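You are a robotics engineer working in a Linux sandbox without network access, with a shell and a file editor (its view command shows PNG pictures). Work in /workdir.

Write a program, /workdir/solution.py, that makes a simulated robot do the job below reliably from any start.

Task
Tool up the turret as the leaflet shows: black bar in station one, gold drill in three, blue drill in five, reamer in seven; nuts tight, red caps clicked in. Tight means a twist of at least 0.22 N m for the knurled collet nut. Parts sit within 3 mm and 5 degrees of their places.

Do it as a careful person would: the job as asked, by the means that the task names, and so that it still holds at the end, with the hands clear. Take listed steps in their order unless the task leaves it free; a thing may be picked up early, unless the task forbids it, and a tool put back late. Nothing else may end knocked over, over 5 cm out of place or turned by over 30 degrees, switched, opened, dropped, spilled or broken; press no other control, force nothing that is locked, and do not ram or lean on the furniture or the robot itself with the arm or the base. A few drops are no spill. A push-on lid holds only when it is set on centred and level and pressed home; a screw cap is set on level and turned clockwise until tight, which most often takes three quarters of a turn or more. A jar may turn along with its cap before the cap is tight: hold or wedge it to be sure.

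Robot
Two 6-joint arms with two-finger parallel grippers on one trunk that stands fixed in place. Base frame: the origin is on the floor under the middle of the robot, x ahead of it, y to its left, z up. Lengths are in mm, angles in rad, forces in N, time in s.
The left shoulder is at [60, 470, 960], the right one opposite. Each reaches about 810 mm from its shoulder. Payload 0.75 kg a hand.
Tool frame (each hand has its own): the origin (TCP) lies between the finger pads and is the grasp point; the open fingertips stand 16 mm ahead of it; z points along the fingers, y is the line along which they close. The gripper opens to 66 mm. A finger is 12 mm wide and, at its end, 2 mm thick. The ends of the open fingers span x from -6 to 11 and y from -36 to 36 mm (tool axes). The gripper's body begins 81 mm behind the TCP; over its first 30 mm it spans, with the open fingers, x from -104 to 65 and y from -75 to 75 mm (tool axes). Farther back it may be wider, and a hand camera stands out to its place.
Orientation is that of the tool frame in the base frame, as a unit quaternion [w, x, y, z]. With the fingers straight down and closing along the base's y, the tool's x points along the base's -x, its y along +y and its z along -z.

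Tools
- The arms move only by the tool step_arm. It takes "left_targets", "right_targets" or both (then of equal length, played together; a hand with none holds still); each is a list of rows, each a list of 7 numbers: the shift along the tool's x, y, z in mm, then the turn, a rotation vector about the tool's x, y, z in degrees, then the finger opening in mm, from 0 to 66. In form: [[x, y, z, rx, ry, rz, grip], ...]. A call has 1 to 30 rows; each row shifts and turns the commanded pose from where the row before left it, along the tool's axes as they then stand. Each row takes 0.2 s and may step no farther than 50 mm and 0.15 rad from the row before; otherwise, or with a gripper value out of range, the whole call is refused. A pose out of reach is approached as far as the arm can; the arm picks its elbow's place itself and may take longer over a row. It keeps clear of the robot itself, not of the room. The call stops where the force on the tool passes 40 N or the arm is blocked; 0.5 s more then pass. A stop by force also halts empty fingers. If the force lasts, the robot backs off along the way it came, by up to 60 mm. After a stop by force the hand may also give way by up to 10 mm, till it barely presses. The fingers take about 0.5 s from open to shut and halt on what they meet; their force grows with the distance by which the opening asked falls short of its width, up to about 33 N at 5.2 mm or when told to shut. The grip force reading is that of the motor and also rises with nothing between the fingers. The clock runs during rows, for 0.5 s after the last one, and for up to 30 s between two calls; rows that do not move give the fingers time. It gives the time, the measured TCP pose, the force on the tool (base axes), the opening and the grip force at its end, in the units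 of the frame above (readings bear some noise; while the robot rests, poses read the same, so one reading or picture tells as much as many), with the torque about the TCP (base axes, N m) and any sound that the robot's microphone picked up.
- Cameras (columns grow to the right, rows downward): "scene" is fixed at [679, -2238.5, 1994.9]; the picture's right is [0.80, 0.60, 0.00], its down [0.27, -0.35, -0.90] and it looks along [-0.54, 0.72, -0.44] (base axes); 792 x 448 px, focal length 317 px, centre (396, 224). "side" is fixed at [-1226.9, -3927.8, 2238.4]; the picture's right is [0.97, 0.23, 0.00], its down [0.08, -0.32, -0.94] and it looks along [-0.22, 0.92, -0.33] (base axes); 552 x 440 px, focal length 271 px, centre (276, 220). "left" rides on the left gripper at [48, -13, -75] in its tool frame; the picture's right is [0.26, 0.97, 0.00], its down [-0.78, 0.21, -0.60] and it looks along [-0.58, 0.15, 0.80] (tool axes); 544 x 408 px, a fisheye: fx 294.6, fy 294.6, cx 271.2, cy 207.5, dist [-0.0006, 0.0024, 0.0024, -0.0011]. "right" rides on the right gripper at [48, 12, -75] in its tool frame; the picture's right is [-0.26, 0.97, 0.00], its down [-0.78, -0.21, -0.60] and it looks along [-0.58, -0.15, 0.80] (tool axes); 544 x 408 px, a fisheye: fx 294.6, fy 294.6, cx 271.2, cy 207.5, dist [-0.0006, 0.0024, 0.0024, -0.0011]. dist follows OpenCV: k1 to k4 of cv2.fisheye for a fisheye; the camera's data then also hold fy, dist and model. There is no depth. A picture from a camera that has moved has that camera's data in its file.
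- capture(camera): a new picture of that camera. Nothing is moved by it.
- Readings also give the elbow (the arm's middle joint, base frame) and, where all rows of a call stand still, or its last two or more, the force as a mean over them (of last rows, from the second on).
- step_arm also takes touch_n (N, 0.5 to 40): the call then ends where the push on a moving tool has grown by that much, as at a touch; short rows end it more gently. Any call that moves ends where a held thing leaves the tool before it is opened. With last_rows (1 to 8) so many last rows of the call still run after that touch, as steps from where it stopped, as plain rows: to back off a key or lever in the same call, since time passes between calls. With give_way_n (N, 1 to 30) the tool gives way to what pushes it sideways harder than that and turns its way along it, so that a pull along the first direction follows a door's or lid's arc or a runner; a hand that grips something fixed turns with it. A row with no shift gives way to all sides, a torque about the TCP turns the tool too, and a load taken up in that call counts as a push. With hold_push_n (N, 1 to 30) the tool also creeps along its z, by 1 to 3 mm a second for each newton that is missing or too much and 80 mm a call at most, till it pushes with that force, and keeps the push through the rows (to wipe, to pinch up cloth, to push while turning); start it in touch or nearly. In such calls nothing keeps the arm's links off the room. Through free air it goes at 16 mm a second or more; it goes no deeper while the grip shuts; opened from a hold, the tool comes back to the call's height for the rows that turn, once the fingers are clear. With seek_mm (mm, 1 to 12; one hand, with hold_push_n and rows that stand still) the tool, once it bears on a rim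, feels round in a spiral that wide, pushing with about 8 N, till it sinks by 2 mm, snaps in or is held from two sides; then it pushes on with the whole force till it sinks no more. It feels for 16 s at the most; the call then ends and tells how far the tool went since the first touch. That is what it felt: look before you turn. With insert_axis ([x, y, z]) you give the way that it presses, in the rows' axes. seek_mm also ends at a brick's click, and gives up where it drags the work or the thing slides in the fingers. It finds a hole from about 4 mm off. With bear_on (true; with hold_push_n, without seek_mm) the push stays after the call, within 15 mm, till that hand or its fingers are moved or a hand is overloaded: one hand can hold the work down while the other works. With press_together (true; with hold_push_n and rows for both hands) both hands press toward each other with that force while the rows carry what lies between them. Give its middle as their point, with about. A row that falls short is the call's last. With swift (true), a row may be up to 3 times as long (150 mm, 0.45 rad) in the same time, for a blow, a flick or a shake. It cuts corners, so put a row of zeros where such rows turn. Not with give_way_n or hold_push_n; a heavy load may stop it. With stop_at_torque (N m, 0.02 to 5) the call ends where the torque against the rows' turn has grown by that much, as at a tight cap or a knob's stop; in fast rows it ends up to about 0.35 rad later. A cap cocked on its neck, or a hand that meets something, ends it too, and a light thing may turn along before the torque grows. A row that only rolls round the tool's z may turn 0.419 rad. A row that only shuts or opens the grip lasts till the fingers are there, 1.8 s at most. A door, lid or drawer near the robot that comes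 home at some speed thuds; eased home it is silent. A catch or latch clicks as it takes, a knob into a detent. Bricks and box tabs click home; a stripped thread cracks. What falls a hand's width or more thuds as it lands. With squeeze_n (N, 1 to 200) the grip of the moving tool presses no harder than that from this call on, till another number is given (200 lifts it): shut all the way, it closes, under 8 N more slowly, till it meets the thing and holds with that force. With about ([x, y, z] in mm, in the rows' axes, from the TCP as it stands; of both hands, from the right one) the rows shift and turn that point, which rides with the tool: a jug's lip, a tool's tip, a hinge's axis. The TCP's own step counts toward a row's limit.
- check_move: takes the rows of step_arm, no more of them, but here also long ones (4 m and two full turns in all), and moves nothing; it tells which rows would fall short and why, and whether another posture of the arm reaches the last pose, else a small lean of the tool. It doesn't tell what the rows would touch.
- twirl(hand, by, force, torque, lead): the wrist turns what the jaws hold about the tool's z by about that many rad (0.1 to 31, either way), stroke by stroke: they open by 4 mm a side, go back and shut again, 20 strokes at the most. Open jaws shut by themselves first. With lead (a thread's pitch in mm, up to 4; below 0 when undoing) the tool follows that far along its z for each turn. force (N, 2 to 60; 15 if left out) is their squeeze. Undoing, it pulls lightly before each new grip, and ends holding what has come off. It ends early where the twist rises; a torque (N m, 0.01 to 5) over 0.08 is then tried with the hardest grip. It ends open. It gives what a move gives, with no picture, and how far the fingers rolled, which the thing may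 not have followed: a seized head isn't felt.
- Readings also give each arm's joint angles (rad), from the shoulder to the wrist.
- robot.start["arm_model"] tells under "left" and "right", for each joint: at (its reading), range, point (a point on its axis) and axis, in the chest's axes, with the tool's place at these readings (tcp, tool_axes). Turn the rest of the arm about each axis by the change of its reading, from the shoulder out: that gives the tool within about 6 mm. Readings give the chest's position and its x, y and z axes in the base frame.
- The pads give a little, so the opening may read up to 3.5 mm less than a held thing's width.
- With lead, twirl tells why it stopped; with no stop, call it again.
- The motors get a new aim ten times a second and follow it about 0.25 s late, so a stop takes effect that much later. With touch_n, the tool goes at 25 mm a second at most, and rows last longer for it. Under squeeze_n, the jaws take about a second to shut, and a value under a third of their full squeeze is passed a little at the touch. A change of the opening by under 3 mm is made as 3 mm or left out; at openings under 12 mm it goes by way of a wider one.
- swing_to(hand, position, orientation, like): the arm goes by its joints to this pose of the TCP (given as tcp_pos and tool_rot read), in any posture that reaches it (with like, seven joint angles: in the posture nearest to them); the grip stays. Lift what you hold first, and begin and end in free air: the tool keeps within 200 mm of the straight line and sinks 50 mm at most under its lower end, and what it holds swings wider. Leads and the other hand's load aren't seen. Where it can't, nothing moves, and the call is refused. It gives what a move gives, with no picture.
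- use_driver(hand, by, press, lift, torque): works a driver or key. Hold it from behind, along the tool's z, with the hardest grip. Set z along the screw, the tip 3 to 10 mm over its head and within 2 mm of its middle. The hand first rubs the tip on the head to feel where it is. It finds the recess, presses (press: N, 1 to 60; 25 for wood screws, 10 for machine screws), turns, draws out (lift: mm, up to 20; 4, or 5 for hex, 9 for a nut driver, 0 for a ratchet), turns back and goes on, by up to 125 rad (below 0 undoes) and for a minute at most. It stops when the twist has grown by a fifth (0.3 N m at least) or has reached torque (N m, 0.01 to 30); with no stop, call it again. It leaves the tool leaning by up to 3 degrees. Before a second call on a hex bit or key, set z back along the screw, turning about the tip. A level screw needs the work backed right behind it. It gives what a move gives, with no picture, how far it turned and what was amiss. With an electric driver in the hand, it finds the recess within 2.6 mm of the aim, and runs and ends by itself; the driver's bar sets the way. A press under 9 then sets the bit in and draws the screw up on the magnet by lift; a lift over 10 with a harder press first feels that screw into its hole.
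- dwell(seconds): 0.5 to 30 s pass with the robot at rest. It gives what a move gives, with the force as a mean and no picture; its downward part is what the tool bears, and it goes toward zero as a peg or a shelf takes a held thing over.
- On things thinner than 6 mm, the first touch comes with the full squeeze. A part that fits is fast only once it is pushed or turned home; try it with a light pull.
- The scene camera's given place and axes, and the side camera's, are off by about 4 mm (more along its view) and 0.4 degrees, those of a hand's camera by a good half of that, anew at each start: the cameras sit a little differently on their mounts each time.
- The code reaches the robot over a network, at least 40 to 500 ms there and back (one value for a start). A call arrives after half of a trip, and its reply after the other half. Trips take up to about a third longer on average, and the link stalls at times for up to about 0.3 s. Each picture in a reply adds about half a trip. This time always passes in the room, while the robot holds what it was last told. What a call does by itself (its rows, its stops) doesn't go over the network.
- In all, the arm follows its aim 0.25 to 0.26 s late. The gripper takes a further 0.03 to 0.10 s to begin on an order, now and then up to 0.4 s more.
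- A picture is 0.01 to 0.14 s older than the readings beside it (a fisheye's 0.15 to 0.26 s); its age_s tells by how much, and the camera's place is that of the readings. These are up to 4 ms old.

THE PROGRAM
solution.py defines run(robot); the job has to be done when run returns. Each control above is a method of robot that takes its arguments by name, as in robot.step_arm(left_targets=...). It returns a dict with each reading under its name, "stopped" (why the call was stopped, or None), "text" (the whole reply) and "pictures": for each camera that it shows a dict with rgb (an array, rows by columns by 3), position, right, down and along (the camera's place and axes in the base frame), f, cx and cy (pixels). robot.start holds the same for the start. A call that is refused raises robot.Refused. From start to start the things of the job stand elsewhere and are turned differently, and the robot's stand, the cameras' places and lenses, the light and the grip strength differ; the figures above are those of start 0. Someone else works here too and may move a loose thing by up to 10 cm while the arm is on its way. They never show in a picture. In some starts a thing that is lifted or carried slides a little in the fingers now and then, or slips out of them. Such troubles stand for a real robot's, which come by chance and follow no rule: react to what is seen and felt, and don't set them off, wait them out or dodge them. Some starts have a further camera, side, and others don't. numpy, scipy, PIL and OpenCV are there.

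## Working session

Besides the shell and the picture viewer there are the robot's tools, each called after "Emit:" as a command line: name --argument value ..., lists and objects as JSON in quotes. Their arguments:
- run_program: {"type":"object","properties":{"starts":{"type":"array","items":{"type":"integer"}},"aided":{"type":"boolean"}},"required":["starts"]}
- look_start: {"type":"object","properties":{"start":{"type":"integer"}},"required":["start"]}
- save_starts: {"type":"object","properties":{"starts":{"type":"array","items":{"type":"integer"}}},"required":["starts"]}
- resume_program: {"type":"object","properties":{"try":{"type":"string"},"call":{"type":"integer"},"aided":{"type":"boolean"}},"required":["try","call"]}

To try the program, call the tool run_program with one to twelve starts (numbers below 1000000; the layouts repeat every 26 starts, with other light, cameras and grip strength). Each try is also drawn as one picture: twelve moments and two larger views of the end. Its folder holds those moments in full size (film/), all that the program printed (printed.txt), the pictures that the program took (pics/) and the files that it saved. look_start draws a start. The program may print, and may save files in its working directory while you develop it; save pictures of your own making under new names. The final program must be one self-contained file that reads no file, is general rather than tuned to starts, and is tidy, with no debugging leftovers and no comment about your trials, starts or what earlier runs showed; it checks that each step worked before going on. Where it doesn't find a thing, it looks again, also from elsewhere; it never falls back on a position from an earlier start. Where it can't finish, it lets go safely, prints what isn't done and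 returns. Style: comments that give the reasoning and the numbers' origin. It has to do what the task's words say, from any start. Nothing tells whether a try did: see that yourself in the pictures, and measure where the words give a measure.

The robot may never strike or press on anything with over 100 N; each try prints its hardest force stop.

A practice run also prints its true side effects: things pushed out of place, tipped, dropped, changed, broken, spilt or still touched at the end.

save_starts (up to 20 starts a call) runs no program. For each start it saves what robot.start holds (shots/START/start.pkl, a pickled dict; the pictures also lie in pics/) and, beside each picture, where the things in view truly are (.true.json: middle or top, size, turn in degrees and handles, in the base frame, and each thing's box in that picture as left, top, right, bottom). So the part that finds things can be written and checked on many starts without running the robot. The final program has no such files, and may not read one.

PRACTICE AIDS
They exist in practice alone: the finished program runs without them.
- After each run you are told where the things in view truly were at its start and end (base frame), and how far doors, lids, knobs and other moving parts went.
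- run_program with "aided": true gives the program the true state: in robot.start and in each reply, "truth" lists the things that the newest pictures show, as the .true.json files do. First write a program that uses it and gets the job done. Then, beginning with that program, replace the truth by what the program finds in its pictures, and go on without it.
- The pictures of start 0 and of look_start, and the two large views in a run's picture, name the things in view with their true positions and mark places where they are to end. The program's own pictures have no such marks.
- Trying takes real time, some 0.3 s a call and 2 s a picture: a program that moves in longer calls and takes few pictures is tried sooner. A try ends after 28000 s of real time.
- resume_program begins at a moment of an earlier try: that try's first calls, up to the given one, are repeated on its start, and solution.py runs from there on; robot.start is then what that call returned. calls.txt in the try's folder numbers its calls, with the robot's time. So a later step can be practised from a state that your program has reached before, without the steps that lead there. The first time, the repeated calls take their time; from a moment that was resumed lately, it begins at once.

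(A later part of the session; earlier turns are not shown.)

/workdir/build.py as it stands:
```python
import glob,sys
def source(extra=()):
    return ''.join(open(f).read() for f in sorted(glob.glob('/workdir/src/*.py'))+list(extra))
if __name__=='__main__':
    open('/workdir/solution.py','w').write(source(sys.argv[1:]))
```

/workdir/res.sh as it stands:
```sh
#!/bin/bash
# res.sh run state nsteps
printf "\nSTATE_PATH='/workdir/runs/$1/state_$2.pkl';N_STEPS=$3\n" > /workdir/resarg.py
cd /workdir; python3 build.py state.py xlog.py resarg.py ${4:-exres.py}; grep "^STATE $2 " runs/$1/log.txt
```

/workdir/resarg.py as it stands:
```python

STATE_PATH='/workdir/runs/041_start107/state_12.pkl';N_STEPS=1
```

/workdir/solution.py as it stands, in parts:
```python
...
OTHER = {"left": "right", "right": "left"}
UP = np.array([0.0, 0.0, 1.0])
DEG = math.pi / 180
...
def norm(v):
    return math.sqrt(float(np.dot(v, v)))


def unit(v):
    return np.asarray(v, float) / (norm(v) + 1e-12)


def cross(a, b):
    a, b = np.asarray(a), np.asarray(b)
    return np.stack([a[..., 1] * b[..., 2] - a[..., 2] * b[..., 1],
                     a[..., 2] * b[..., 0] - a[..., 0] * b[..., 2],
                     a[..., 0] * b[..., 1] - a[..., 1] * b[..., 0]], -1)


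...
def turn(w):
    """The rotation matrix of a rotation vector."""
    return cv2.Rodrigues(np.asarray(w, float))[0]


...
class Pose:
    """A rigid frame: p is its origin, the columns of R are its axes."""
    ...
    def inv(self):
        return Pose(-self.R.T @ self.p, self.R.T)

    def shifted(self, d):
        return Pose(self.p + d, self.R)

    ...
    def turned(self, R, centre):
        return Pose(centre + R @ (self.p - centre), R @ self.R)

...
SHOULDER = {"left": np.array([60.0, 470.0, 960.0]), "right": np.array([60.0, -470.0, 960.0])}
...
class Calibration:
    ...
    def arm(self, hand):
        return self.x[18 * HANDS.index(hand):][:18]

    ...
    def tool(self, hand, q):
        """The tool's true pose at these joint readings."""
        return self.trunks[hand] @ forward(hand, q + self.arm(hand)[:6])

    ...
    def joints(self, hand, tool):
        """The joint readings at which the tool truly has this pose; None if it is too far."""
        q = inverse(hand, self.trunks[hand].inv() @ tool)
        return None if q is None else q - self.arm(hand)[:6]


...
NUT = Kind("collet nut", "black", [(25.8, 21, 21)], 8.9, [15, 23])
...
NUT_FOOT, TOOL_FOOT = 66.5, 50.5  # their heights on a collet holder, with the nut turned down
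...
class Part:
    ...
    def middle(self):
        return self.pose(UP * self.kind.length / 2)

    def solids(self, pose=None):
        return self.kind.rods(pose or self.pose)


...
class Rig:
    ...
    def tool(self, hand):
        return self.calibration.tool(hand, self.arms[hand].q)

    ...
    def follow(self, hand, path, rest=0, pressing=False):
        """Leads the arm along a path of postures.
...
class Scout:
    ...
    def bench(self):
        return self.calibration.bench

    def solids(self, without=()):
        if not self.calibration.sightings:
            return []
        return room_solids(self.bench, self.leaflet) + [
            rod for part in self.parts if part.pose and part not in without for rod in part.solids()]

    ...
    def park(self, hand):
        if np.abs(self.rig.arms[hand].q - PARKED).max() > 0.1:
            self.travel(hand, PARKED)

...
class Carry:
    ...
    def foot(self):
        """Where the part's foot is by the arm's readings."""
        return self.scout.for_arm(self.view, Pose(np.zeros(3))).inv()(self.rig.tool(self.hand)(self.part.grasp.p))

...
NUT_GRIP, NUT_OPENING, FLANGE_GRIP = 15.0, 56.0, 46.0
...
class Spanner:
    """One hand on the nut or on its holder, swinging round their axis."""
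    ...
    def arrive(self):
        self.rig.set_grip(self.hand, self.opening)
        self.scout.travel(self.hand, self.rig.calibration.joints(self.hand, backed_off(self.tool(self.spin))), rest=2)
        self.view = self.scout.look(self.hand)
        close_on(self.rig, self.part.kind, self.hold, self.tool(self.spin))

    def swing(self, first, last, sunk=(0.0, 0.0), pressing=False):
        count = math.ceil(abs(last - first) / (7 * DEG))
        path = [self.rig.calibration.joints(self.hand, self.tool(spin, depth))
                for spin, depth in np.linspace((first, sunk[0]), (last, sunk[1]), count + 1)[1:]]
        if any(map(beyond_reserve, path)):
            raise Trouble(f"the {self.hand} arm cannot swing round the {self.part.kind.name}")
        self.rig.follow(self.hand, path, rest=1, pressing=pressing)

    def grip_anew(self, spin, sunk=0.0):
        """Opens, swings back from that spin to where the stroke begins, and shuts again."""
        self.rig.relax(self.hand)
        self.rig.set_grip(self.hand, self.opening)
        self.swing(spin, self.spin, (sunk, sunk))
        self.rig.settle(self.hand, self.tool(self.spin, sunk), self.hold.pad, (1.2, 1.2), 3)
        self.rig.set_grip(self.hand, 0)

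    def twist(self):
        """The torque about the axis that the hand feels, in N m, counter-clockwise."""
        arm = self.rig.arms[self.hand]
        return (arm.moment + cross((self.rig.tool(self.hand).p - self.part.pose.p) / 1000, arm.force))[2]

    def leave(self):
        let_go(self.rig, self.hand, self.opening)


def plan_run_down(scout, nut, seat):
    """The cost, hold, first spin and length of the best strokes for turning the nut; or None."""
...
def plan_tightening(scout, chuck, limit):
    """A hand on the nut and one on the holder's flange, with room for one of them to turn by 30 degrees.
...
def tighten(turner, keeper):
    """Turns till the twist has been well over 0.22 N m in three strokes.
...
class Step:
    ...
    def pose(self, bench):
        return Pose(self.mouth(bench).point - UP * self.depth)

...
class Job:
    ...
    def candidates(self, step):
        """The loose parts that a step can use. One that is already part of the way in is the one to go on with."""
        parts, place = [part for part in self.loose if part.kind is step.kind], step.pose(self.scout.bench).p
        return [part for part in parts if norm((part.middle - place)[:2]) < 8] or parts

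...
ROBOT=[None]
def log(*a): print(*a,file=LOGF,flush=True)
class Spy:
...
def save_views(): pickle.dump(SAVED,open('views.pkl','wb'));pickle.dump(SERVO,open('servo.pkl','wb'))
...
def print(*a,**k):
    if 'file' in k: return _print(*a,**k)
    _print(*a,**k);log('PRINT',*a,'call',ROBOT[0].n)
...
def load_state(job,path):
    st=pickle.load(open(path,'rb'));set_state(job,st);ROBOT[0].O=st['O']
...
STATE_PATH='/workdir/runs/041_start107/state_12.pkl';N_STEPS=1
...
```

```bash
cd /workdir; cat > exwedge.py <<'EOF'

def yaws(sc,hand,chuck):
    sc.rig.robot.capture(camera=hand);R=ROBOT[0];p=sc.bench.inv()(chuck.pose.p)+R.O;out={}
    for t in R.truth:
        if t['name'] in('collet holder','knurled collet nut') and norm((np.array(t['centre'])-p)[:2])<12: out[t['name'][0]]=t
    n,h=out.get('k'),out.get('c')
    return 'nut %s holder %s rel %s tilt %s z %s'%(n and n['yaw'],h and h['yaw'],n and h and round((n['yaw']-h['yaw']+180)%360-180,1),n and n['tilt'],n and n['centre'][2])
def run(robot):
    R=Spy(robot);job=Job(R);load_state(job,STATE_PATH);rig=job.rig;sc=job.scout
    step=next(s for s in job.steps if s.ready and not s.done);chuck=step.part or job.candidates(step)[0]
    try:
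        nut=Part(NUT,Pose(chuck.pose(UP*NUT_FOOT)))
        old=sc.solids
        sc.solids=lambda but=(): old([chuck])+[rod for rod in chuck.solids() if rod.foot[2]>nut.middle[2]]
        _,hold,spin,stroke=plan_run_down(sc,nut,nut.pose);sc.solids=old
        hand=hold.hand;arm=rig.arms[hand];sc.park(OTHER[hand]);spin-=max(0,stroke/2-20*DEG)
        sp=Spanner(sc,nut,hold,spin,NUT_OPENING);sp.arrive();log('start',yaws(sc,hand,chuck),'q',arm.q/DEG)
        base=sp.tool
        for mode,force in MODES:
            way={'y':base(spin).R[:,1],'-y':-base(spin).R[:,1],'t':cross(UP,unit((nut.pose.p-SHOULDER[hand])*[1,1,0])),'r':unit((nut.pose.p-SHOULDER[hand])*[1,1,0]),'-r':-unit((nut.pose.p-SHOULDER[hand])*[1,1,0]),'0':np.zeros(3)}[mode]
            lead=0.0;p0=rig.tool(hand)(hold.pad);out=[]
            while force and lead<60:
                lead+=5;rig.follow(hand,[rig.calibration.joints(hand,base(spin).shifted(way*lead))],rest=1,pressing=True)
                out.append('%.0f:%.0f/%.1f/%.2f'%(lead,arm.force@way,(rig.tool(hand)(hold.pad)-p0)@way,sp.twist()))
                if arm.force@way<-force: break
            log('WEDGE',mode,force,' '.join(out),'F',arm.force,'M',arm.moment.round(2).tolist(),'w',arm.opening,yaws(sc,hand,chuck))
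            sp.tool=lambda s,sunk=0.0: base(s,sunk).shifted(way*lead)
            s=spin
            for k in range(12):
                sp.swing(s,s-3*DEG,pressing=True);s-=3*DEG
                if k%2: log('      ',yaws(sc,hand,chuck))
            sp.tool=base
            rig.follow(hand,[rig.calibration.joints(hand,base(s).shifted(way*l)) for l in np.linspace(lead,0,5)[1:]],rest=1,pressing=True)
            log('RELAXED',arm.force,yaws(sc,hand,chuck))
            sp.grip_anew(s);log('REGRIP',yaws(sc,hand,chuck))
        sp.leave()
        if TWO:
            hands=plan_tightening(sc,chuck,math.inf);tighten(*hands);log('TWO',yaws(sc,hands[0].hand,chuck))
    except Trouble as t: print('TROUBLE',t)
    finally: save_views()
EOF
./res.sh 041_start105 11 1 exwedge.py; echo "MODES=[('0',0),('y',15),('t',22),('r',22)];TWO=True" >> solution.py; ls runs | tail -3
```

```text
STATE 11 call 576 t 916.4
049_start107
050_start107
051_start107
```

Emit:
resume_program --try "041_start105" --call 576 --aided true

```text
start 105: the program ran to its end; ended at 1124 s after 188 calls; force stops 0; side effects: none; picture: runs/052_start105/film.png
truly, at the start (base frame, mm): boring holder middle [335.0, 404.0, 775.0], turned 148.0 degrees; reducing sleeve middle [320.0, 159.0, 759.0], turned 31.0 degrees; boring holder middle [554.0, 149.0, 775.0], turned 95.0 degrees; reducing sleeve middle [618.0, -342.0, 759.0], turned -47.0 degrees; collet holder middle [321.0, 204.0, 763.0], turned -90.0 degrees; collet holder middle [644.0, 342.0, 778.0], turned -71.0 degrees; spring collet middle [274.0, -158.0, 759.0], turned 151.0 degrees; boring bar middle [505.0, -227.0, 794.0], turned -90.0 degrees; knurled collet nut middle [536.0, 411.0, 753.0], turned -13.0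 degrees; knurled collet nut middle [296.0, 297.0, 753.0], turned 178.0 degrees; blanking cap middle [340.0, -363.0, 762.0], turned -127.0 degrees; blanking cap middle [445.0, -133.0, 754.0], turned 153.0 degrees; blanking cap middle [271.0, -214.0, 754.0], turned 0.0 degrees; leaflet middle [773.0, 39.0, 873.0], turned -83.0 degrees
truly, at the end (base frame, mm): boring holder middle [335.0, 404.0, 775.0], turned 148.0 degrees; reducing sleeve middle [320.0, 159.0, 759.0], turned 31.0 degrees; boring holder middle [554.0, 149.0, 775.0], turned 95.0 degrees; reducing sleeve middle [618.0, -342.0, 759.0], turned -47.0 degrees; collet holder middle [445.0, -63.0, 804.0], turned 5.0 degrees; spring collet middle [445.0, -63.0, 835.0], turned -25.0 degrees; collet holder middle [445.0, 103.0, 804.0], turned -89.0 degrees; spring collet middle [445.0, 103.0, 835.0], turned -70.0 degrees; twist drill middle [445.0, -63.0, 872.0], turned -15.0 degrees; boring bar middle [505.0, -227.0, 794.0], turned -90.0 degrees; reamer middle [445.0, 103.0, 867.0], turned -110.0 degrees; knurled collet nut middle [445.0, 103.0, 845.0], turned 162.0 degrees; knurled collet nut middle [296.0, 297.0, 753.0], turned 178.0 degrees; blanking cap middle [504.0, -38.0, 802.0], turned 20.0 degrees; blanking cap middle [386.0, 79.0, 802.0], turned 161.0 degrees; blanking cap middle [504.0, 79.0, 802.0], turned -36.0 degrees
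```

```bash
cd /workdir; cut -c1-260 runs/052_start105/log.txt
```

```text
SPANNER left collet nut lean 0 spin 310 call 0
    T[-0.6  0.6  0.2] t0/0 y-70 w 40.6
start nut -69.0 holder 19.0 rel -88.0 tilt 0 z 845.0 q [42.6 42.  65.2  2.7 72.3 -7.2]
WEDGE 0 0  F [ 3.5 -3.7  5.5] M [0.27, 0.13, -0.13] w 40.6 nut -69.0 holder 19.0 rel -88.0 tilt 0 z 845.0
   swing 310>307 got 0.6 [-1.2  1.1 -1.3] F [-10.9   9.5  -0.1] tw 0.18
   swing 307>304 got 0.6 [-0.2  0.4 -1.3] F [ 5.4 -4.3  4. ] tw 0.15
       nut -72.0 holder 16.0 rel -88.0 tilt 0 z 845.0
   swing 304>301 got 0.3 [-0.6  0.8 -1.2] F [-10.8  10.3   0.3] tw 0.19
   swing 301>298 got 0.4 [-0.6  0.9 -1.5] F [-3.6  3.1  2.5] tw 0.18
       nut -78.0 holder 10.0 rel -88.0 tilt 0 z 845.0
   swing 298>295 got 0.4 [-0.4  0.7 -1.5] F [ 3.8 -2.6  3.9] tw 0.10
   swing 295>292 got 0.6 [-0.4  0.6 -1.5] F [-0.9  0.4  2.3] tw 0.17
       nut -84.0 holder 4.0 rel -88.0 tilt 0 z 845.0
   swing 292>289 got 0.5 [-0.4  0.7 -1.5] F [-1.1  1.4  2.7] tw 0.21
   swing 289>286 got 0.4 [-0.4  0.8 -1.5] F [ 2.1 -2.3  4.1] tw 0.25
       nut -90.0 holder -2.0 rel -88.0 tilt 0 z 845.0
   swing 286>283 got 0.3 [-0.5  0.7 -1.4] F [ 2.8 -2.9  4.3] tw 0.23
   swing 283>280 got 0.5 [-0.6  0.7 -1.4] F [ 1.7 -1.1  3.4] tw 0.15
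       nut -96.0 holder -7.0 rel -89.0 tilt 0 z 845.0
   swing 280>277 got 0.4 [-0.4  0.6 -1.4] F [ 2.9 -1.7  4.1] tw 0.21
   swing 277>274 got 0.5 [-0.4  0.6 -1.4] F [ 2.6 -1.8  4.4] tw 0.20
       nut -102.0 holder -13.0 rel -89.0 tilt 0 z 845.0
RELAXED [ 2.7 -1.8  4.2] nut -102.0 holder -13.0 rel -89.0 tilt 0 z 845.0
REGRIP nut -102.0 holder -13.0 rel -89.0 tilt 0 z 845.0
WEDGE y 15 5:-4/0.1/0.01 10:-5/0.3/0.09 15:-7/0.5/0.19 20:-6/0.7/0.22 25:-8/1.0/0.19 30:-9/1.2/0.16 35:-11/1.5/0.20 40:-11/1.5/0.03 45:-11/1.4/-0.04 50:-15/1.5/-0.01 F [-24.7   5.7   6.7] M [0.01, -0.07, 0.07] w 40.3 nut -103.0 holder -13.0 rel -90.0 tilt 2 z 
   swing 310>307 got -3.3 [-34.6 -34.5   1.5] F [-18.2  -0.7   5.1] tw 0.19
   swing 307>304 got -3.0 [-34.5 -34.7   1.5] F [-19.7   0.7   5.2] tw 0.23
       nut -105.0 holder -14.0 rel -91.0 tilt 2 z 846.0
   swing 304>301 got -3.2 [-34.6 -34.8   1.4] F [-20.4   1.    5.6] tw 0.30
   swing 301>298 got -2.6 [-34.8 -34.9   1.3] F [-11.4  -6.4   7.5] tw 0.31
       nut -109.0 holder -15.0 rel -94.0 tilt 2 z 846.0
   swing 298>295 got -3.0 [-35.  -35.2   1.3] F [-18.3  -0.7   6.7] tw 0.39
   swing 295>292 got -2.5 [-35.2 -35.6   1.2] F [-11.   -7.3   7.9] tw 0.41
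       nut -113.0 holder -16.0 rel -97.0 tilt 2 z 845.0
   swing 292>289 got -2.8 [-35.5 -36.    1.2] F [-16.5  -4.3   5.8] tw 0.42
   swing 289>286 got -2.7 [-35.8 -36.1   1.1] F [-13.3  -6.9   8. ] tw 0.47
       nut -119.0 holder -22.0 rel -97.0 tilt 1 z 845.0
   swing 286>283 got -2.9 [-36.  -36.2   1.1] F [ -6.7 -10.8   9.6] tw 0.34
   swing 283>280 got -2.9 [-36.2 -36.2   1.2] F [ -7.8 -10.6   9.7] tw 0.35
       nut -125.0 holder -28.0 rel -97.0 tilt 1 z 845.0
   swing 280>277 got -3.1 [-36.4 -36.2   1.3] F [-10.2  -7.2   9. ] tw 0.26
   swing 277>274 got -3.3 [-36.5 -36.2   1.1] F [-10.4  -7.2   8.1] tw 0.33
       nut -131.0 holder -34.0 rel -97.0 tilt 2 z 846.0
RELAXED [ 10.  -10.7  -2.6] nut -129.0 holder -31.0 rel -98.0 tilt 1 z 845.0
REGRIP nut -129.0 holder -31.0 rel -98.0 tilt 0 z 845.0
WEDGE t 22 5:-1/0.2/0.15 10:-4/0.5/0.14 15:-5/0.7/0.18 20:-6/1.2/0.21 25:-7/1.5/0.19 30:-7/1.6/0.08 35:-9/1.8/0.18 40:-9/2.1/0.11 45:-12/2.2/0.21 50:-13/2.3/0.17 55:-16/2.4/0.19 60:-15/2.4/0.21 F [-23.4   1.5   4.3] M [0.15, -0.3, 0.25] w 40.0 nut -131.0 holde
   swing 310>307 got -3.9 [-39.8 -42.3   1.3] F [-21.1  -1.1   4.4] tw 0.34
   swing 307>304 got -3.5 [-39.7 -42.5   1.2] F [-16.1  -4.9   5.3] tw 0.44
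       nut -134.0 holder -36.0 rel -98.0 tilt 2 z 846.0
   swing 304>301 got -3.8 [-39.8 -42.9   1. ] F [-15.6  -6.3   5.4] tw 0.40
   swing 301>298 got -3.6 [-39.9 -43.4   0.9] F [ -8.  -14.1   7.8] tw 0.37
       nut -139.0 holder -39.0 rel -100.0 tilt 2 z 846.0
   swing 298>295 got -3.8 [-40.1 -43.6   0.9] F [-12.4  -9.9   5.3] tw 0.36
   swing 295>292 got -3.7 [-40.3 -43.6   0.6] F [-10.8 -10.4   5.9] tw 0.45
       nut -145.0 holder -45.0 rel -100.0 tilt 1 z 845.0
   swing 292>289 got -3.5 [-40.4 -43.7   0.6] F [ -7.4 -14.6   8.1] tw 0.31
   swing 289>286 got -3.9 [-40.4 -43.8   0.6] F [ -7.2 -13.2   8.8] tw 0.29
       nut -151.0 holder -51.0 rel -100.0 tilt 1 z 845.0
   swing 286>283 got -3.6 [-40.4 -43.8   0.4] F [ -5.6 -15.1   9. ] tw 0.22
   swing 283>280 got -3.8 [-40.4 -43.6   0.5] F [ -6.7 -14.2   7.3] tw 0.34
       nut -157.0 holder -57.0 rel -100.0 tilt 2 z 846.0
   swing 280>277 got -3.4 [-40.5 -43.6   0.4] F [-11.7 -10.5   6.6] tw 0.55
   swing 277>274 got -3.3 [-40.7 -43.8   0.7] F [-15.2  -8.3   6.6] tw 0.58
       nut -162.0 holder -61.0 rel -101.0 tilt 2 z 846.0
RELAXED [ 9.2 -8.3  0. ] nut -159.0 holder -58.0 rel -101.0 tilt 1 z 845.0
REGRIP nut -159.0 holder -58.0 rel -101.0 tilt 0 z 845.0
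WEDGE r 22 5:-18/0.5/0.09 10:-24/2.6/0.06 F [-18.9  15.6   3.7] M [-0.01, -0.03, 0.09] w 40.0 nut -158.0 holder -57.0 rel -101.0 tilt 1 z 845.0
   swing 310>307 got 0.4 [-4.7  4.4  0.3] F [-9.1  7.9  4.9] tw 0.19
   swing 307>304 got 0.7 [-4.5  4.1  0.3] F [-6.   3.9  5.8] tw 0.30
       nut -162.0 holder -61.0 rel -101.0 tilt 1 z 845.0
   swing 304>301 got 0.6 [-4.5  4.   0.3] F [-5.4  3.2  7.8] tw 0.28
   swing 301>298 got 0.6 [-4.6  3.9  0.3] F [-7.1  3.8  7.8] tw 0.30
       nut -167.0 holder -66.0 rel -101.0 tilt 1 z 845.0
   swing 298>295 got 0.9 [-4.7  3.8  0.3] F [-6.3  4.5  7. ] tw 0.31
   swing 295>292 got 0.4 [-4.7  3.6  0.3] F [-8.   5.9  7.5] tw 0.28
       nut -173.0 holder -72.0 rel -101.0 tilt 1 z 845.0
   swing 292>289 got 0.3 [-5.   3.6  0.3] F [-9.5  7.1  5.7] tw 0.21
   swing 289>286 got 0.5 [-5.1  3.4  0.2] F [-2.7  1.5  7.7] tw 0.29
       nut -179.0 holder -78.0 rel -101.0 tilt 1 z 845.0
   swing 286>283 got 0.3 [-5.3  3.4  0.3] F [-9.9  7.5  6.4] tw 0.25
   swing 283>280 got 0.6 [-5.5  3.3  0.3] F [-10.7   8.3   5.8] tw 0.31
       nut 175.0 holder -83.0 rel -102.0 tilt 1 z 845.0
   swing 280>277 got 0.7 [-5.6  3.2  0.2] F [-2.2  0.8  8.6] tw 0.40
   swing 277>274 got 0.2 [-5.8  3.1  0.1] F [-4.8  1.8  6.4] tw 0.36
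       nut 170.0 holder -89.0 rel -101.0 tilt 1 z 845.0
RELAXED [ 14.  -15.8  -0.3] nut 169.0 holder -89.0 rel -102.0 tilt 1 z 845.0
REGRIP nut 169.0 holder -89.0 rel -102.0 tilt 0 z 845.0
SPANNER left collet holder lean 60 spin 240 call 144
    T[-0.3  0.2  0.8] t0/0 y-89 w 44.8
SPANNER right collet nut lean 40 spin 70 call 152
    T[-0.6  0.6  0.2] t0/0 y170 w 40.6
   swing 70>67 got 0.1 [1.5 0.9 0.7] F [15.2 17.  -3.9] tw 0.32 other -0.10 [-0.4  1.4  4.6]
   swing 67>64 got 0.4 [1.4 0.9 0.8] F [14.2 15.3 -3.9] tw 0.66 other -0.51 [1.1 0.7 4.8]
   swing 64>61 got 0.6 [1.4 1.  0.8] F [14.2 16.9 -3.8] tw 0.63 other -0.40 [0.5 1.3 3.9]
   swing 61>58 got 0.8 [1.4 1.2 0.7] F [14.3 17.1 -3.3] tw 0.85 other -0.66 [0.5 0.8 4.3]
   swing 70>67 got 0.1 [ 1.1  0.3 -0.5] F [14.3 17.  -3.5] tw 0.28 other -0.11 [0.2 0.9 3.8]
   swing 67>64 got 0.1 [ 1.5  1.1 -0.3] F [14.7 18.4 -5.1] tw 0.32 other -0.09 [-0.6  1.9  4.1]
   swing 64>61 got 0.2 [ 1.7  1.4 -0.2] F [13.  15.5 -5.8] tw 0.46 other -0.16 [-0.8  1.1  4. ]
   swing 61>58 got 0.7 [ 1.3  1.  -0.1] F [14.9 19.7 -5.6] tw 0.67 other -0.39 [0.3 1.5 3.2]
   swing 58>55 got 0.6 [ 1.4  0.6 -0.2] F [ 7.7  6.9 -6.4] tw 0.96 other -0.65 [0.6 1.1 3.6]
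   swing 70>67 got -0.1 [1.1 0.5 0.6] F [10.7 11.1 -4.7] tw 0.42 other -0.15 [-0.3  1.   3.2]
   swing 67>64 got -0.0 [1.4 1.2 0.4] F [15.  19.3 -5. ] tw 0.29 other -0.25 [0.2 0.8 3.7]
   swing 64>61 got -0.3 [2.3 1.6 0.4] F [15.8 20.8 -5.8] tw 0.30 other -0.20 [0.1 1.3 4.9]
   swing 61>58 got -0.0 [2.4 1.7 0.5] F [17.3 21.4 -5.3] tw 0.48 other -0.27 [0.4 1.  5.3]
   swing 58>55 got 0.3 [2.2 1.4 0.8] F [ 5.4  5.8 -7.9] tw 0.47 other -0.35 [-0.6  1.9  4.3]
   swing 55>52 got 0.5 [1.6 1.  1. ] F [-2.6 -6.4 -0.6] tw 0.76 other -0.62 [0.2 2.1 3.7]
TWO nut 162.0 holder -89.0 rel -109.0 tilt 0 z 845.0
```

```bash
cd /workdir; cat > exwedge.py <<'EOF'

def yaws(sc,hand,chuck):
    sc.rig.robot.capture(camera=hand);R=ROBOT[0];p=sc.bench.inv()(chuck.pose.p)+R.O;out={}
    for t in R.truth:
        if t['name'] in('collet holder','knurled collet nut') and norm((np.array(t['centre'])-p)[:2])<12: out[t['name'][0]]=t
    n,h=out.get('k'),out.get('c')
    return '[h%s rel %s t%s z%s]'%(h and h['yaw'],n and h and round((n['yaw']-h['yaw']+180)%360-180,1),n and n['tilt'],n and n['centre'][2])
def run(robot):
    R=Spy(robot);job=Job(R);load_state(job,STATE_PATH);rig=job.rig;sc=job.scout
    step=next(s for s in job.steps if s.ready and not s.done);chuck=step.part or job.candidates(step)[0]
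    try:
        nut=Part(NUT,Pose(chuck.pose(UP*NUT_FOOT)))
        old=sc.solids
        sc.solids=lambda but=(): old([chuck])+[rod for rod in chuck.solids() if rod.foot[2]>nut.middle[2]]
        _,hold,spin,stroke=plan_run_down(sc,nut,nut.pose);sc.solids=old
        hand=hold.hand;arm=rig.arms[hand];sc.park(OTHER[hand]);spin-=max(0,stroke/2-18*DEG)
        sp=Spanner(sc,nut,hold,spin,NUT_OPENING);sp.arrive();log('start',yaws(sc,hand,chuck),'q',arm.q/DEG)
        base=sp.tool;s=spin
        for lead,tilt,sense,side in MODES:
            first=spin if sense<0 else spin-36*DEG
            sp.spin=first;sp.grip_anew(s)
            def wedged(s,sunk=0.0,f=1.0):
                t=base(s);way=side*t.R[:,1];tang=cross(UP,unit((nut.pose.p-SHOULDER[hand])*[1,1,0]));tang*=np.sign(tang@way)
                return t.turned(turn(cross(UP,way)*tilt*DEG*f),t(hold.pad)).shifted(tang*lead*f)
            rig.follow(hand,[rig.calibration.joints(hand,wedged(first,f=f)) for f in (.25,.5,.75,1)],rest=1,pressing=True)
            out=['F',arm.force,'w',arm.opening,yaws(sc,hand,chuck)]
            sp.tool=wedged;s=first;tw=[]
            for k in range(12):
                rig.follow(hand,[rig.calibration.joints(hand,wedged(s+sense*3*DEG))],rest=1,pressing=True);s+=sense*3*DEG
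                tw.append('%.2f/%.0f'%(sp.twist(),norm(arm.force)))
            out+=[' '.join(tw),'w',arm.opening,yaws(sc,hand,chuck)]
            sp.tool=base
            rig.follow(hand,[rig.calibration.joints(hand,wedged(s,f=f)) for f in (.75,.5,.25,0)],rest=1,pressing=True)
            log('W',lead,tilt,sense,side,*out,'->',arm.force,yaws(sc,hand,chuck))
        sp.leave()
        if TWO:
            hands=plan_tightening(sc,chuck,math.inf);tighten(*hands);log('TWO',yaws(sc,hands[0].hand,chuck))
    except Trouble as t: print('TROUBLE',t)
    finally: save_views()
EOF
./res.sh 041_start105 11 1 exwedge.py; echo "MODES=[(0,0,-1,1),(0,3,-1,1),(0,5,-1,1),(0,8,-1,1),(40,5,1,1),(0,5,-1,-1),(25,5,-1,1),(40,5,1,1),(40,3,-1,1),(40,5,-1,1),(40,5,-1,-1),(60,5,-1,1)];TWO=False" >> solution.py
```

```text
STATE 11 call 576 t 916.4
```

Emit:
resume_program --try "041_start105" --call 576 --aided true

```text
start 105: the program crashed; ended at 933 s after 13 calls; force stops 0; side effects: none; picture: runs/053_start105/film.png
truly, at the start (base frame, mm): boring holder middle [335.0, 404.0, 775.0], turned 148.0 degrees; reducing sleeve middle [320.0, 159.0, 759.0], turned 31.0 degrees; boring holder middle [554.0, 149.0, 775.0], turned 95.0 degrees; reducing sleeve middle [618.0, -342.0, 759.0], turned -47.0 degrees; collet holder middle [321.0, 204.0, 763.0], turned -90.0 degrees; collet holder middle [644.0, 342.0, 778.0], turned -71.0 degrees; spring collet middle [274.0, -158.0, 759.0], turned 151.0 degrees; boring bar middle [505.0, -227.0, 794.0], turned -90.0 degrees; knurled collet nut middle [536.0, 411.0, 753.0], turned -13.0 degrees; knurled collet nut middle [296.0, 297.0, 753.0], turned 178.0 degrees; blanking cap middle [340.0, -363.0, 762.0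], turned -127.0 degrees; blanking cap middle [445.0, -133.0, 754.0], turned 153.0 degrees; blanking cap middle [271.0, -214.0, 754.0], turned 0.0 degrees; leaflet middle [773.0, 39.0, 873.0], turned -83.0 degrees
truly, at the end (base frame, mm): reducing sleeve middle [320.0, 159.0, 759.0], turned 31.0 degrees; boring holder middle [554.0, 149.0, 775.0], turned 95.0 degrees; collet holder middle [445.0, -63.0, 804.0], turned 5.0 degrees; spring collet middle [445.0, -63.0, 835.0], turned -25.0 degrees; collet holder middle [445.0, 103.0, 804.0], turned 19.0 degrees; spring collet middle [445.0, 104.0, 835.0], turned 38.0 degrees; twist drill middle [445.0, -63.0, 872.0], turned -15.0 degrees; boring bar middle [505.0, -227.0, 794.0], turned -90.0 degrees; reamer middle [445.0, 104.0, 867.0], turned 1.0 degrees; knurled collet nut middle [445.0, 103.0, 845.0], turned -70.0 degrees; blanking cap middle [504.0, -38.0, 802.0], turned 20.0 degrees; blanking cap middle [386.0, 79.0, 802.0], turned 161.0 degrees; blanking cap middle [386.0, -39.0, 802.0], turned 137.0 degrees; blanking cap middle [504.0, 79.0, 802.0], turned -36.0 degrees; leaflet middle [773.0, 39.0, 873.0], turned -83.0 degrees
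Traceback (most recent call last):
  File "solution.py", line 3029, in run
    sp.spin=first;sp.grip_anew(s)
                  ~~~~~~~~~~~~^^^
  File "solution.py", line 2346, in grip_anew
    self.swing(spin, self.spin, (sunk, sunk))
    ~~~~~~~~~~^^^^^^^^^^^^^^^^^^^^^^^^^^^^^^^
  File "solution.py", line 2895, in <lambda>
    setattr(cls,name,lambda self,*a,**k: fn(old,self,*a,**k))
                                         ~~^^^^^^^^^^^^^^^^^
  File "solution.py", line 2992, in _
    old(self,a,b,*r,**k);SP[self.hand]=self;arm=self.rig.arms[self.hand]
    ~~~^^^^^^^^^^^^^^^^^
  File "solution.py", line 2340, in swing
    self.rig.follow(self.hand, path, rest=1, pressing=pressing)
    ~~~~~~~~~~~~~~~^^^^^^^^^^^^^^^^^^^^^^^^^^^^^^^^^^^^^^^^^^^^
  File "solution.py", line 2895, in <lambda>
    setattr(cls,name,lambda self,*a,**k: fn(old,self,*a,**k))
                                         ~~^^^^^^^^^^^^^^^^^
  File "solution.py", line 2920, in _
    finally: SERVO.append(dict(hand=hand,q0=q0,aim=aim,way0=way,way=arm.way.copy(),goal=path[-1],n=len(path),q=arm.q.copy(),k=k,call=ROBOT[0].n,F=arm.force,M=arm.moment,load=arm.load and arm.load.kind.name))
                                                                                        ~~~~^^^^
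IndexError: list index out of range
```

```bash
cd /workdir; grep -v "swing" runs/053_start105/log.txt | cut -c1-330
```

```text
SPANNER left collet nut lean 0 spin 308 call 0
    T[-0.6  0.6  0.2] t0/0 y-70 w 40.3
start [h19.0 rel -89.0 t0 z845.0] q [42.8 42.4 64.2  2.4 73.  -9. ]
```

```bash
cd /workdir; sed -i 's/sp.spin=first;sp.grip_anew(s)/sp.spin=first;sp.grip_anew(s+1e-3)/' exwedge.py; ./res.sh 041_start105 11 1 exwedge.py; echo "MODES=[(0,0,-1,1),(0,3,-1,1),(0,5,-1,1),(0,8,-1,1),(40,5,1,1),(0,5,-1,-1),(25,5,-1,1),(40,5,1,1),(40,3,-1,1),(40,5,-1,1),(40,5,-1,-1),(60,5,-1,1)];TWO=False" >> solution.py
```

```text
STATE 11 call 576 t 916.4
```

Emit:
resume_program --try "041_start105" --call 576 --aided true

```text
start 105: the program ran to its end; ended at 1221 s after 273 calls; force stops 0; side effects: none; picture: runs/054_start105/film.png
truly, at the start (base frame, mm): boring holder middle [335.0, 404.0, 775.0], turned 148.0 degrees; reducing sleeve middle [320.0, 159.0, 759.0], turned 31.0 degrees; boring holder middle [554.0, 149.0, 775.0], turned 95.0 degrees; reducing sleeve middle [618.0, -342.0, 759.0], turned -47.0 degrees; collet holder middle [321.0, 204.0, 763.0], turned -90.0 degrees; collet holder middle [644.0, 342.0, 778.0], turned -71.0 degrees; spring collet middle [274.0, -158.0, 759.0], turned 151.0 degrees; boring bar middle [505.0, -227.0, 794.0], turned -90.0 degrees; knurled collet nut middle [536.0, 411.0, 753.0], turned -13.0 degrees; knurled collet nut middle [296.0, 297.0, 753.0], turned 178.0 degrees; blanking cap middle [340.0, -363.0, 762.0], turned -127.0 degrees; blanking cap middle [445.0, -133.0, 754.0], turned 153.0 degrees; blanking cap middle [271.0, -214.0, 754.0], turned 0.0 degrees; leaflet middle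 [773.0, 39.0, 873.0], turned -83.0 degrees
truly, at the end (base frame, mm): reducing sleeve middle [320.0, 159.0, 759.0], turned 31.0 degrees; boring holder middle [554.0, 149.0, 775.0], turned 95.0 degrees; collet holder middle [445.0, -63.0, 804.0], turned 5.0 degrees; spring collet middle [445.0, -63.0, 835.0], turned -25.0 degrees; collet holder middle [445.0, 103.0, 804.0], turned 149.0 degrees; spring collet middle [444.0, 103.0, 835.0], turned 169.0 degrees; twist drill middle [445.0, -63.0, 872.0], turned -15.0 degrees; boring bar middle [505.0, -227.0, 794.0], turned -90.0 degrees; reamer middle [444.0, 103.0, 867.0], turned 133.0 degrees; short spot drill middle [505.0, -337.0, 785.0], turned -90.0 degrees; knurled collet nut middle [445.0, 103.0, 845.0], turned 47.0 degrees; blanking cap middle [504.0, -38.0, 802.0], turned 20.0 degrees; blanking cap middle [386.0, 79.0, 802.0], turned 161.0 degrees; blanking cap middle [386.0, -39.0, 802.0], turned 137.0 degrees; blanking cap middle [504.0, 79.0, 802.0], turned -36.0 degrees; leaflet middle [773.0, 39.0, 873.0], turned -83.0 degrees
```

```bash
cd /workdir; grep -v "swing" runs/054_start105/log.txt | cut -c1-330
```

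```text
SPANNER left collet nut lean 0 spin 308 call 0
    T[-0.6  0.6  0.2] t0/0 y-70 w 40.3
start [h19.0 rel -88.0 t0 z845.0] q [42.7 42.  65.2  2.5 72.1 -9.3]
W 0 0 -1 1 F [ 6.  -4.1 -1.7] w 40.0 [h19.0 rel -88.0 t0 z845.0] 0.11/5 0.16/6 0.18/13 0.18/5 0.18/9 0.17/6 0.22/14 0.25/12 0.19/10 0.22/4 0.24/6 0.21/5 w 40.0 [h-16.0 rel -88.0 t1 z845.0] -> [-3.7  4.2 -4.5] [h-16.0 rel -88.0 t1 z845.0]
W 0 3 -1 1 F [-10.6   8.    1.5] w 41.0 [h-16.0 rel -88.0 t1 z846.0] 0.26/15 0.24/5 0.23/14 0.20/14 0.22/11 0.20/14 0.20/14 0.23/11 0.24/15 0.20/10 0.17/14 0.21/15 w 41.0 [h-49.0 rel -89.0 t1 z845.0] -> [ 13.  -11.6  -1.1] [h-49.0 rel -89.0 t0 z845.0]
W 0 5 -1 1 F [-9.2  6.3  0.8] w 41.3 [h-48.0 rel -90.0 t1 z845.0] 0.21/13 0.21/14 0.17/12 0.34/14 0.31/14 0.35/14 0.22/6 0.31/15 0.22/5 0.18/13 0.17/10 0.14/14 w 41.6 [h-78.0 rel -94.0 t1 z845.0] -> [ 11.6 -10.4   0.2] [h-78.0 rel -93.0 t1 z845.0]
W 0 8 -1 1 F [-12.2  10.1   1.1] w 41.9 [h-78.0 rel -93.0 t2 z846.0] 0.33/11 0.36/14 0.37/16 0.36/15 0.30/17 0.24/15 0.23/17 0.22/16 0.17/11 0.23/16 0.40/18 0.33/17 w 42.2 [h-109.0 rel -96.0 t1 z845.0] -> [ 12.6 -10.3  -1.9] [h-110.0 rel -95.0 t0 z845.0]
W 40 5 1 1 F [-22.    4.6   0.8] w 41.6 [h-110.0 rel -96.0 t1 z845.0] -0.28/10 -0.21/14 -0.21/9 -0.31/8 -0.34/17 -0.24/10 -0.24/17 -0.24/18 -0.22/17 -0.20/17 -0.21/15 -0.22/15 w 41.6 [h-101.0 rel -69.0 t2 z846.0] -> [ 11.4 -10.5  -0.5] [h-100.0 rel -65.0 t0 z845.0]
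W 0 5 -1 -1 F [10.9 -9.4 -0.3] w 41.3 [h-100.0 rel -65.0 t2 z846.0] 0.29/17 0.21/16 0.21/10 0.21/16 0.17/10 0.26/17 0.21/9 0.30/14 0.34/16 0.34/15 0.31/16 0.29/16 w 41.3 [h-107.0 rel -92.0 t1 z845.0] -> [-10.7   9.4  -0.2] [h-107.0 rel -92.0 t0 z845.0]
W 25 5 -1 1 F [-15.4   4.4   0.3] w 41.6 [h-107.0 rel -92.0 t2 z846.0] 0.33/17 0.36/12 0.31/13 0.36/17 0.29/14 0.24/18 0.19/12 0.41/15 0.23/9 0.31/19 0.46/14 0.39/8 w 40.6 [h-127.0 rel -97.0 t2 z846.0] -> [ 12.1 -10.5  -0.6] [h-126.0 rel -97.0 t0 z845.0]
W 40 5 1 1 F [-17.5   3.9   0.2] w 40.6 [h-127.0 rel -98.0 t2 z846.0] -0.20/18 -0.29/11 -0.38/15 -0.34/12 -0.29/17 -0.23/12 -0.25/17 -0.20/12 -0.18/14 -0.20/17 -0.17/14 -0.25/17 w 40.6 [h-122.0 rel -68.0 t2 z846.0] -> [ 7.4 -6.  -3.2] [h-122.0 rel -65.0 t1 z845.0]
W 40 3 -1 1 F [-22.2   6.4   0.9] w 40.3 [h-123.0 rel -67.0 t2 z846.0] 0.22/24 0.19/23 0.25/22 0.11/11 0.24/24 0.35/23 0.34/25 0.35/25 0.41/25 0.49/19 0.50/25 0.49/25 w 40.6 [h-126.0 rel -98.0 t2 z846.0] -> [ 11.4 -10.7  -1.1] [h-124.0 rel -99.0 t0 z845.0]
W 40 5 -1 1 F [-19.    4.3   1.5] w 40.6 [h-125.0 rel -98.0 t2 z846.0] 0.36/20 0.46/18 0.51/17 0.44/20 0.40/19 0.36/15 0.31/15 0.31/11 0.32/12 0.52/20 0.56/15 0.44/14 w 41.0 [h-154.0 rel -100.0 t1 z845.0] -> [12.7 -9.9 -1.1] [h-153.0 rel -100.0 t1 z845.0]
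W 40 5 -1 -1 F [5.3 7.9 3. ] w 41.3 [h-151.0 rel -100.0 t2 z846.0] 0.34/14 0.22/12 0.51/19 0.30/11 0.33/18 0.31/18 0.28/17 0.33/19 0.38/18 0.40/17 0.36/17 0.36/18 w 41.0 [h-179.0 rel -101.0 t1 z845.0] -> [-9.9  8.3  1.1] [h177.0 rel -100.0 t1 z845.0]
W 60 5 -1 1 F [-24.8   1.   -0.2] w 41.0 [h176.0 rel -100.0 t1 z845.0] 0.22/15 0.21/18 0.27/24 0.52/25 0.42/17 0.63/23 0.48/24 0.58/25 0.47/26 0.42/15 0.34/20 0.31/25 w 41.3 [h148.0 rel -102.0 t2 z846.0] -> [ 12.8 -11.7  -0.7] [h149.0 rel -102.0 t1 z845.0]
```

```bash
cd /workdir; cp -r src bak/src_c11a; cat src/h_eyes.py; grep -n -i "chuck\|NUT_FOOT\|TOOL_FOOT\|kit" src/*.py | grep -v "^src/k_job\|^src/h_eyes"
```

```text
# ------------------------------------------------------------------------------------ looking
TABLE_HEIGHT = 740.0  # only to begin the search with; the pictures then give the true one
STANDING = np.diag(spread([2.5, 2.5, 0.3], 0.1) ** 2)
SEATED = np.diag(spread([0.8, 0.8, 0.4], 1.0) ** 2)
PRESENT = 0.33  # the least merit of a part that is looked for in one place only
PARKED = np.array([0.0, -0.55, 2.0, 0.0, 1.6, 0.0])


class Scout:
    """Takes pictures, and keeps the calibration and the list of parts up to date."""

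    def __init__(self, rig):
        self.rig, self.calibration = rig, rig.calibration
        self.kit, self.parts = list(KIT), []
        self.leaflet = Pose([190.0, 0, 0])  # until it is found: the hands keep high till then
        self.wood = {hand: None for hand in HANDS}
        self.calibrated = False
        self.looked_into = []  # the places from which a part has seemed to be gone

    @property
    def bench(self):
        return self.calibration.bench

    def solids(self, without=()):
        if not self.calibration.sightings:
            return []
        return room_solids(self.bench, self.leaflet) + [
            rod for part in self.parts if part.pose and part not in without for rod in part.solids()]

    def travel(self, hand, goal, rest=0, without=()):
        self.rig.travel(hand, goal, self.solids(without), rest)

    def park(self, hand):
        if np.abs(self.rig.arms[hand].q - PARKED).max() > 0.1:
            self.travel(hand, PARKED)

    def fit_mount(self, view):
        """Finds from the fingers how the camera sits on the hand."""
        mount, edges = MOUNTS[view.hand], finger_edges(view.opening)
        view.mask_fingers(mount)
        doubt = np.diag(spread([2, 2, 3], 0.25) ** 2)
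        fits = [fit_camera(view, mount, doubt, edges, (10, 6, 3, 2), mount.shifted(shift), masked=False)
                for shift in (np.zeros(3), *(2.5 * np.eye(3)), *(-2.5 * np.eye(3)))]
        mount, (information, _), agrees, _ = max(fits, key=lambda fit: fit[2])
        if agrees > 0.6:
            self.calibration.add_mount(view.hand, mount, information)

    def camera_from_turret(self, view):
        """A first pose for a camera that may be some degrees off, from the ring of stations."""
        calibration = self.calibration
        known = bool(calibration.sightings)
        found = find_turret(view, TURRET_TOP + (self.bench.p[2] if known else TABLE_HEIGHT))
        if found is None:
            return None
        pixels, numbers, middle = found
        if not known:
            calibration.put_bench(middle - UP * TURRET_TOP)
        expected, doubt = calibration.predict(view.hand, view.q)
        points, prior, camera = self.bench(np.array([station(n) for n in numbers])), np.linalg.inv(doubt), expected
        for _ in range(8):
            seen = view.project(points, camera)
            J = np.stack([(view.project(points, camera.nudged(1e-4 * e)) - seen).ravel() / 1e-4 for e in np.eye(6)], 1)
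            pull = J.T @ (pixels - seen).ravel() + prior @ camera.step_to(expected)
            camera = camera.nudged(np.linalg.solve(J.T @ J + prior, pull))
        return camera

    def look(self, hand):
        """Takes a picture and works out where the camera truly was."""
        calibration, view = self.calibration, self.rig.picture(hand)
        count = sum(sighting[0] == hand for sighting in calibration.sightings)
        if count < 3:
            self.fit_mount(view)
        mount = calibration.mounts[hand]
        view.mask_fingers(mount)
        view.place(calibration.predict(hand, view.q)[0], mount)
        start = self.camera_from_turret(view) if count < 3 else view.camera
        if start is None:
            return view
        view.place(start, mount)
        expected, doubt = calibration.predict(hand, view.q)
        load = self.rig.arms[hand].load
        held = load.solids(view.tool @ load.grasp) if load else []
        view.blockers = [Balls("other arm", self.rig.balls(OTHER[hand]))]
        parts = [rod for part in self.parts if part.pose for rod in part.solids()]
        edges = visible_fixture_edges(view, self.bench, parts + held + view.blockers)
        if len(edges) >= 40:
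            camera, evidence, agrees, _ = fit_camera(view, expected, doubt, edges,
                                                     (8, 6, 4, 3, 2) if count < 6 else (5, 3, 2), start)
            if agrees > 0.45:
                calibration.add(hand, view.q, camera, *evidence)
                view.place(camera, mount)
                view.anchored = True
        view.backdrop = Backdrop(view, self.bench, room_solids(self.bench, self.leaflet) + held, self.wood[hand])
        self.wood[hand] = view.backdrop.wood
        return view

    def for_arm(self, view, pose):
        """A pose seen in a view, as the arm's readings would have it: what they are still off by drops out."""
        return self.calibration.tool(view.hand, view.q) @ view.tool.inv() @ pose

    def viewpoint(self, hand, target, distance, towards, lean):
        """The posture from which the target is seen clear of the fingers, if the arm has one."""
        mount, R = self.calibration.mounts[hand], aimed(towards, lean)
        sight = R @ mount.R @ unit([0.0, -0.27, 1.0])  # above the fingertips in the picture
        q = self.calibration.joints(hand, Pose(target - distance * sight - R @ mount.p, R))
        return q if usable(hand, q) else None

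    def look_at(self, hand, target, distance, swing=0.0, leans=range(8, 70, 8)):
        """A picture of the target with the first of the leans that the arm can manage; None if there is none."""
        towards, solids = heading(target - SHOULDER[hand]) + MIRROR[hand] * swing, self.solids()
        for lean in leans:
            q = self.viewpoint(hand, target, distance, towards, lean * DEG)
            if q is not None and strain(q) < 3 and clearance(self.rig.balls(hand, q), solids) > 25:
                self.travel(hand, q, rest=1)
                return self.look(hand)
        return None

    def find_bench(self):
        """Looks for the turret from high up, then calibrates each arm on it from all round."""
        for hand in HANDS:
            self.park(hand)
        for hand in HANDS:
            for x, y in ((480, 0), (480, -200), (400, 150), (620, -100)):
                guess = self.bench.p if self.calibration.sightings else np.array([x, MIRROR[hand] * y, TABLE_HEIGHT])
                view = self.look_at(hand, guess + UP * TURRET_TOP, 370, y / 1000, (12, 20, 28, 36))
                if view and view.anchored:
                    break
            else:
                raise Trouble("the turret was not found")
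            for distance, swing, lean in ((330, -45, 15), (310, 40, 15), (300, 0, 45), (280, -70, 10), (280, 20, 0)):
                for share in (1.0, 0.5):
                    if self.look_at(hand, self.bench(UP * TURRET_TOP), distance, share * swing * DEG, range(lean, 50, 8)):
                        break
            self.park(hand)
        self.calibrated = True

    def survey(self, distance, swing):
        """Pictures of the whole table top, each place in three or more."""
        views = []
        for hand in HANDS:
            self.park(OTHER[hand])
            for row, y in enumerate((460, 280, 100)):
                for x in (-130, 30, 190)[::(-1) ** row]:
                    target = self.bench([x, -MIRROR[hand] * y, 0])
                    views.append(self.look_at(hand, target, distance, swing))
        return [view for view in views if view]

    def round_turret(self):
        """Pictures of the turret from all the sides that the arms can see it from."""
        views = []
        for hand in HANDS:
            self.park(OTHER[hand])
            for swing in (-0.7, 0.0, 0.7):
                views.append(self.look_at(hand, self.bench(UP * 110), 290, swing, (40, 32, 24, 48, 16)))
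        return [view for view in views if view]

    def find_leaflet(self, views):
        for view in views:
            view.backdrop = Backdrop(view, self.bench, fixture_solids(self.bench), self.wood[view.hand])
        self.leaflet = leaflet_place(views, self.bench)

    def find_loose(self, views, slots):
        """Finds the parts that are missing from the list; slots are the poses that tools may stand in."""
        for view in views:
            view.backdrop = Backdrop(view, self.bench, self.solids(), self.wood[view.hand])
        for fit in find_tools([kind for kind in self.missing() if kind in TOOLS], slots, views, self.solids()):
            self.parts.append(Part(fit.kind, fit.pose))
        for fit in find_parts(self.missing(), views, self.bench, self.solids()):
            fit = Fit(fit.kind, *self.at_rest(fit.kind, fit.pose), fit.views, fit.solids, (3, 2))
            self.parts.append(Part(fit.kind, fit.pose))

    def missing(self):
        kinds = list(self.kit)
        for part in self.parts:
            kinds.remove(part.kind)
        return kinds

    def at_rest(self, kind, pose):
        """The pose and doubt to begin a loose part's fit with: if it is close to a level surface, it rests on it."""
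        axis, middle, doubt = pose.R[:, 2], pose(UP * kind.length / 2), np.diag(spread([2, 2, 1], 3) ** 2)
        on_end = abs(axis[2]) > math.cos(7 * DEG)
        seat = min((self.bench(station(number)) - UP * SHANK for number in (1, 3, 5, 7)), key=lambda seat: norm(seat - pose.p))
        if on_end and kind.sections[0][1] == SHANK and norm(seat - pose.p) < 5:
            return Pose(seat), np.diag(spread(0.4, 0.1) ** 2)
        low = middle - UP * kind.length / 2 if on_end else kind.lowest(pose)
        gap = low[2] - self.bench.p[2] - float(level_under(low[None], self.bench)[0])
        if abs(gap) > (2.5 if on_end else 6):
            return pose, doubt
        if on_end:
            return kind.resting(UP * np.sign(axis[2]), low - UP * gap), STANDING
        rise = np.r_[UP, cross(low - middle, UP)]  # of the lowest point, for each shift and turn
        return pose.shifted(-UP * gap), np.linalg.inv(np.linalg.inv(doubt) + np.outer(rise, rise) / 0.3 ** 2)

    def refit(self, part, views, doubt):
        """Fits a part where it is believed to be."""
        return Fit(part.kind, part.pose, doubt, views, self.solids([part]), (7, 4, 3, 2))

    def confirm(self, part, views):
        """Makes sure that a loose part is where it was, and sharpens its pose."""
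        fit = Fit(part.kind, *self.at_rest(part.kind, part.pose), views, self.solids([part]), (7, 4, 3, 2))
        if fit.merit < PRESENT:
            raise Trouble(f"the {part.kind.name} is not where it was")
        part.pose = fit.pose

    def check_unmoved(self, view):
        """Someone else may have moved a part: where it stood, the view then shows the bare bench."""
        for part in self.parts:
            if part.step or not part.pose or any(norm(part.middle - spot) < 10 for spot in self.looked_into):
                continue
            core = part.pose(part.kind.core)
            bare = sample(view.backdrop.evidence, view.project(core) / 2, cv2.INTER_NEAREST) < 0
            if bare.mean() > 0.7 and (bare & ~hidden(self.solids([part]), view.camera.p, core)).mean() > 0.7:
                # Steel on a steel rack looks bare too, but there its colour is still right.
                fit = self.refit(part, [view], STANDING)
                if fit.agrees < PRESENT and fit.coloured < 0.3:
                    self.looked_into.append(part.middle)
                    raise Trouble(f"a {part.kind.name} has been moved")
src/d_parts.py:107:KIT = 4 * [CAP] + 2 * [COLLET_HOLDER, COLLET, NUT, BORING_HOLDER, SLEEVE] + TOOLS
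src/d_parts.py:108:NUT_FOOT, TOOL_FOOT = 66.5, 50.5  # their heights on a collet holder, with the nut turned down
src/d_parts.py:111:def chuck_of(tool):
src/d_parts.py:113:    nut = (NUT_FOOT, NUT_FOOT + NUT.length)
src/d_parts.py:115:    sections += [(TOOL_FOOT + top, first, last) for _, top, first, last in tool.sections]
src/d_parts.py:116:    return Kind(f"chuck with the {tool.name}", "black", sections, 0, [NUT_FOOT + 14], nut)
src/j_hands.py:387:def plan_tightening(scout, chuck, limit):
src/j_hands.py:392:    holder, nut = Part(COLLET_HOLDER, Pose(chuck.pose.p)), Part(NUT, Pose(chuck.pose(UP * NUT_FOOT)))
src/j_hands.py:394:    solids = scout.solids([chuck]) + [rod for rod in chuck.solids() if rod.foot[2] > nut.middle[2]]
src/j_hands.py:405:    # Hands that come from opposite sides push the chuck about least; from one side they have no room.
```

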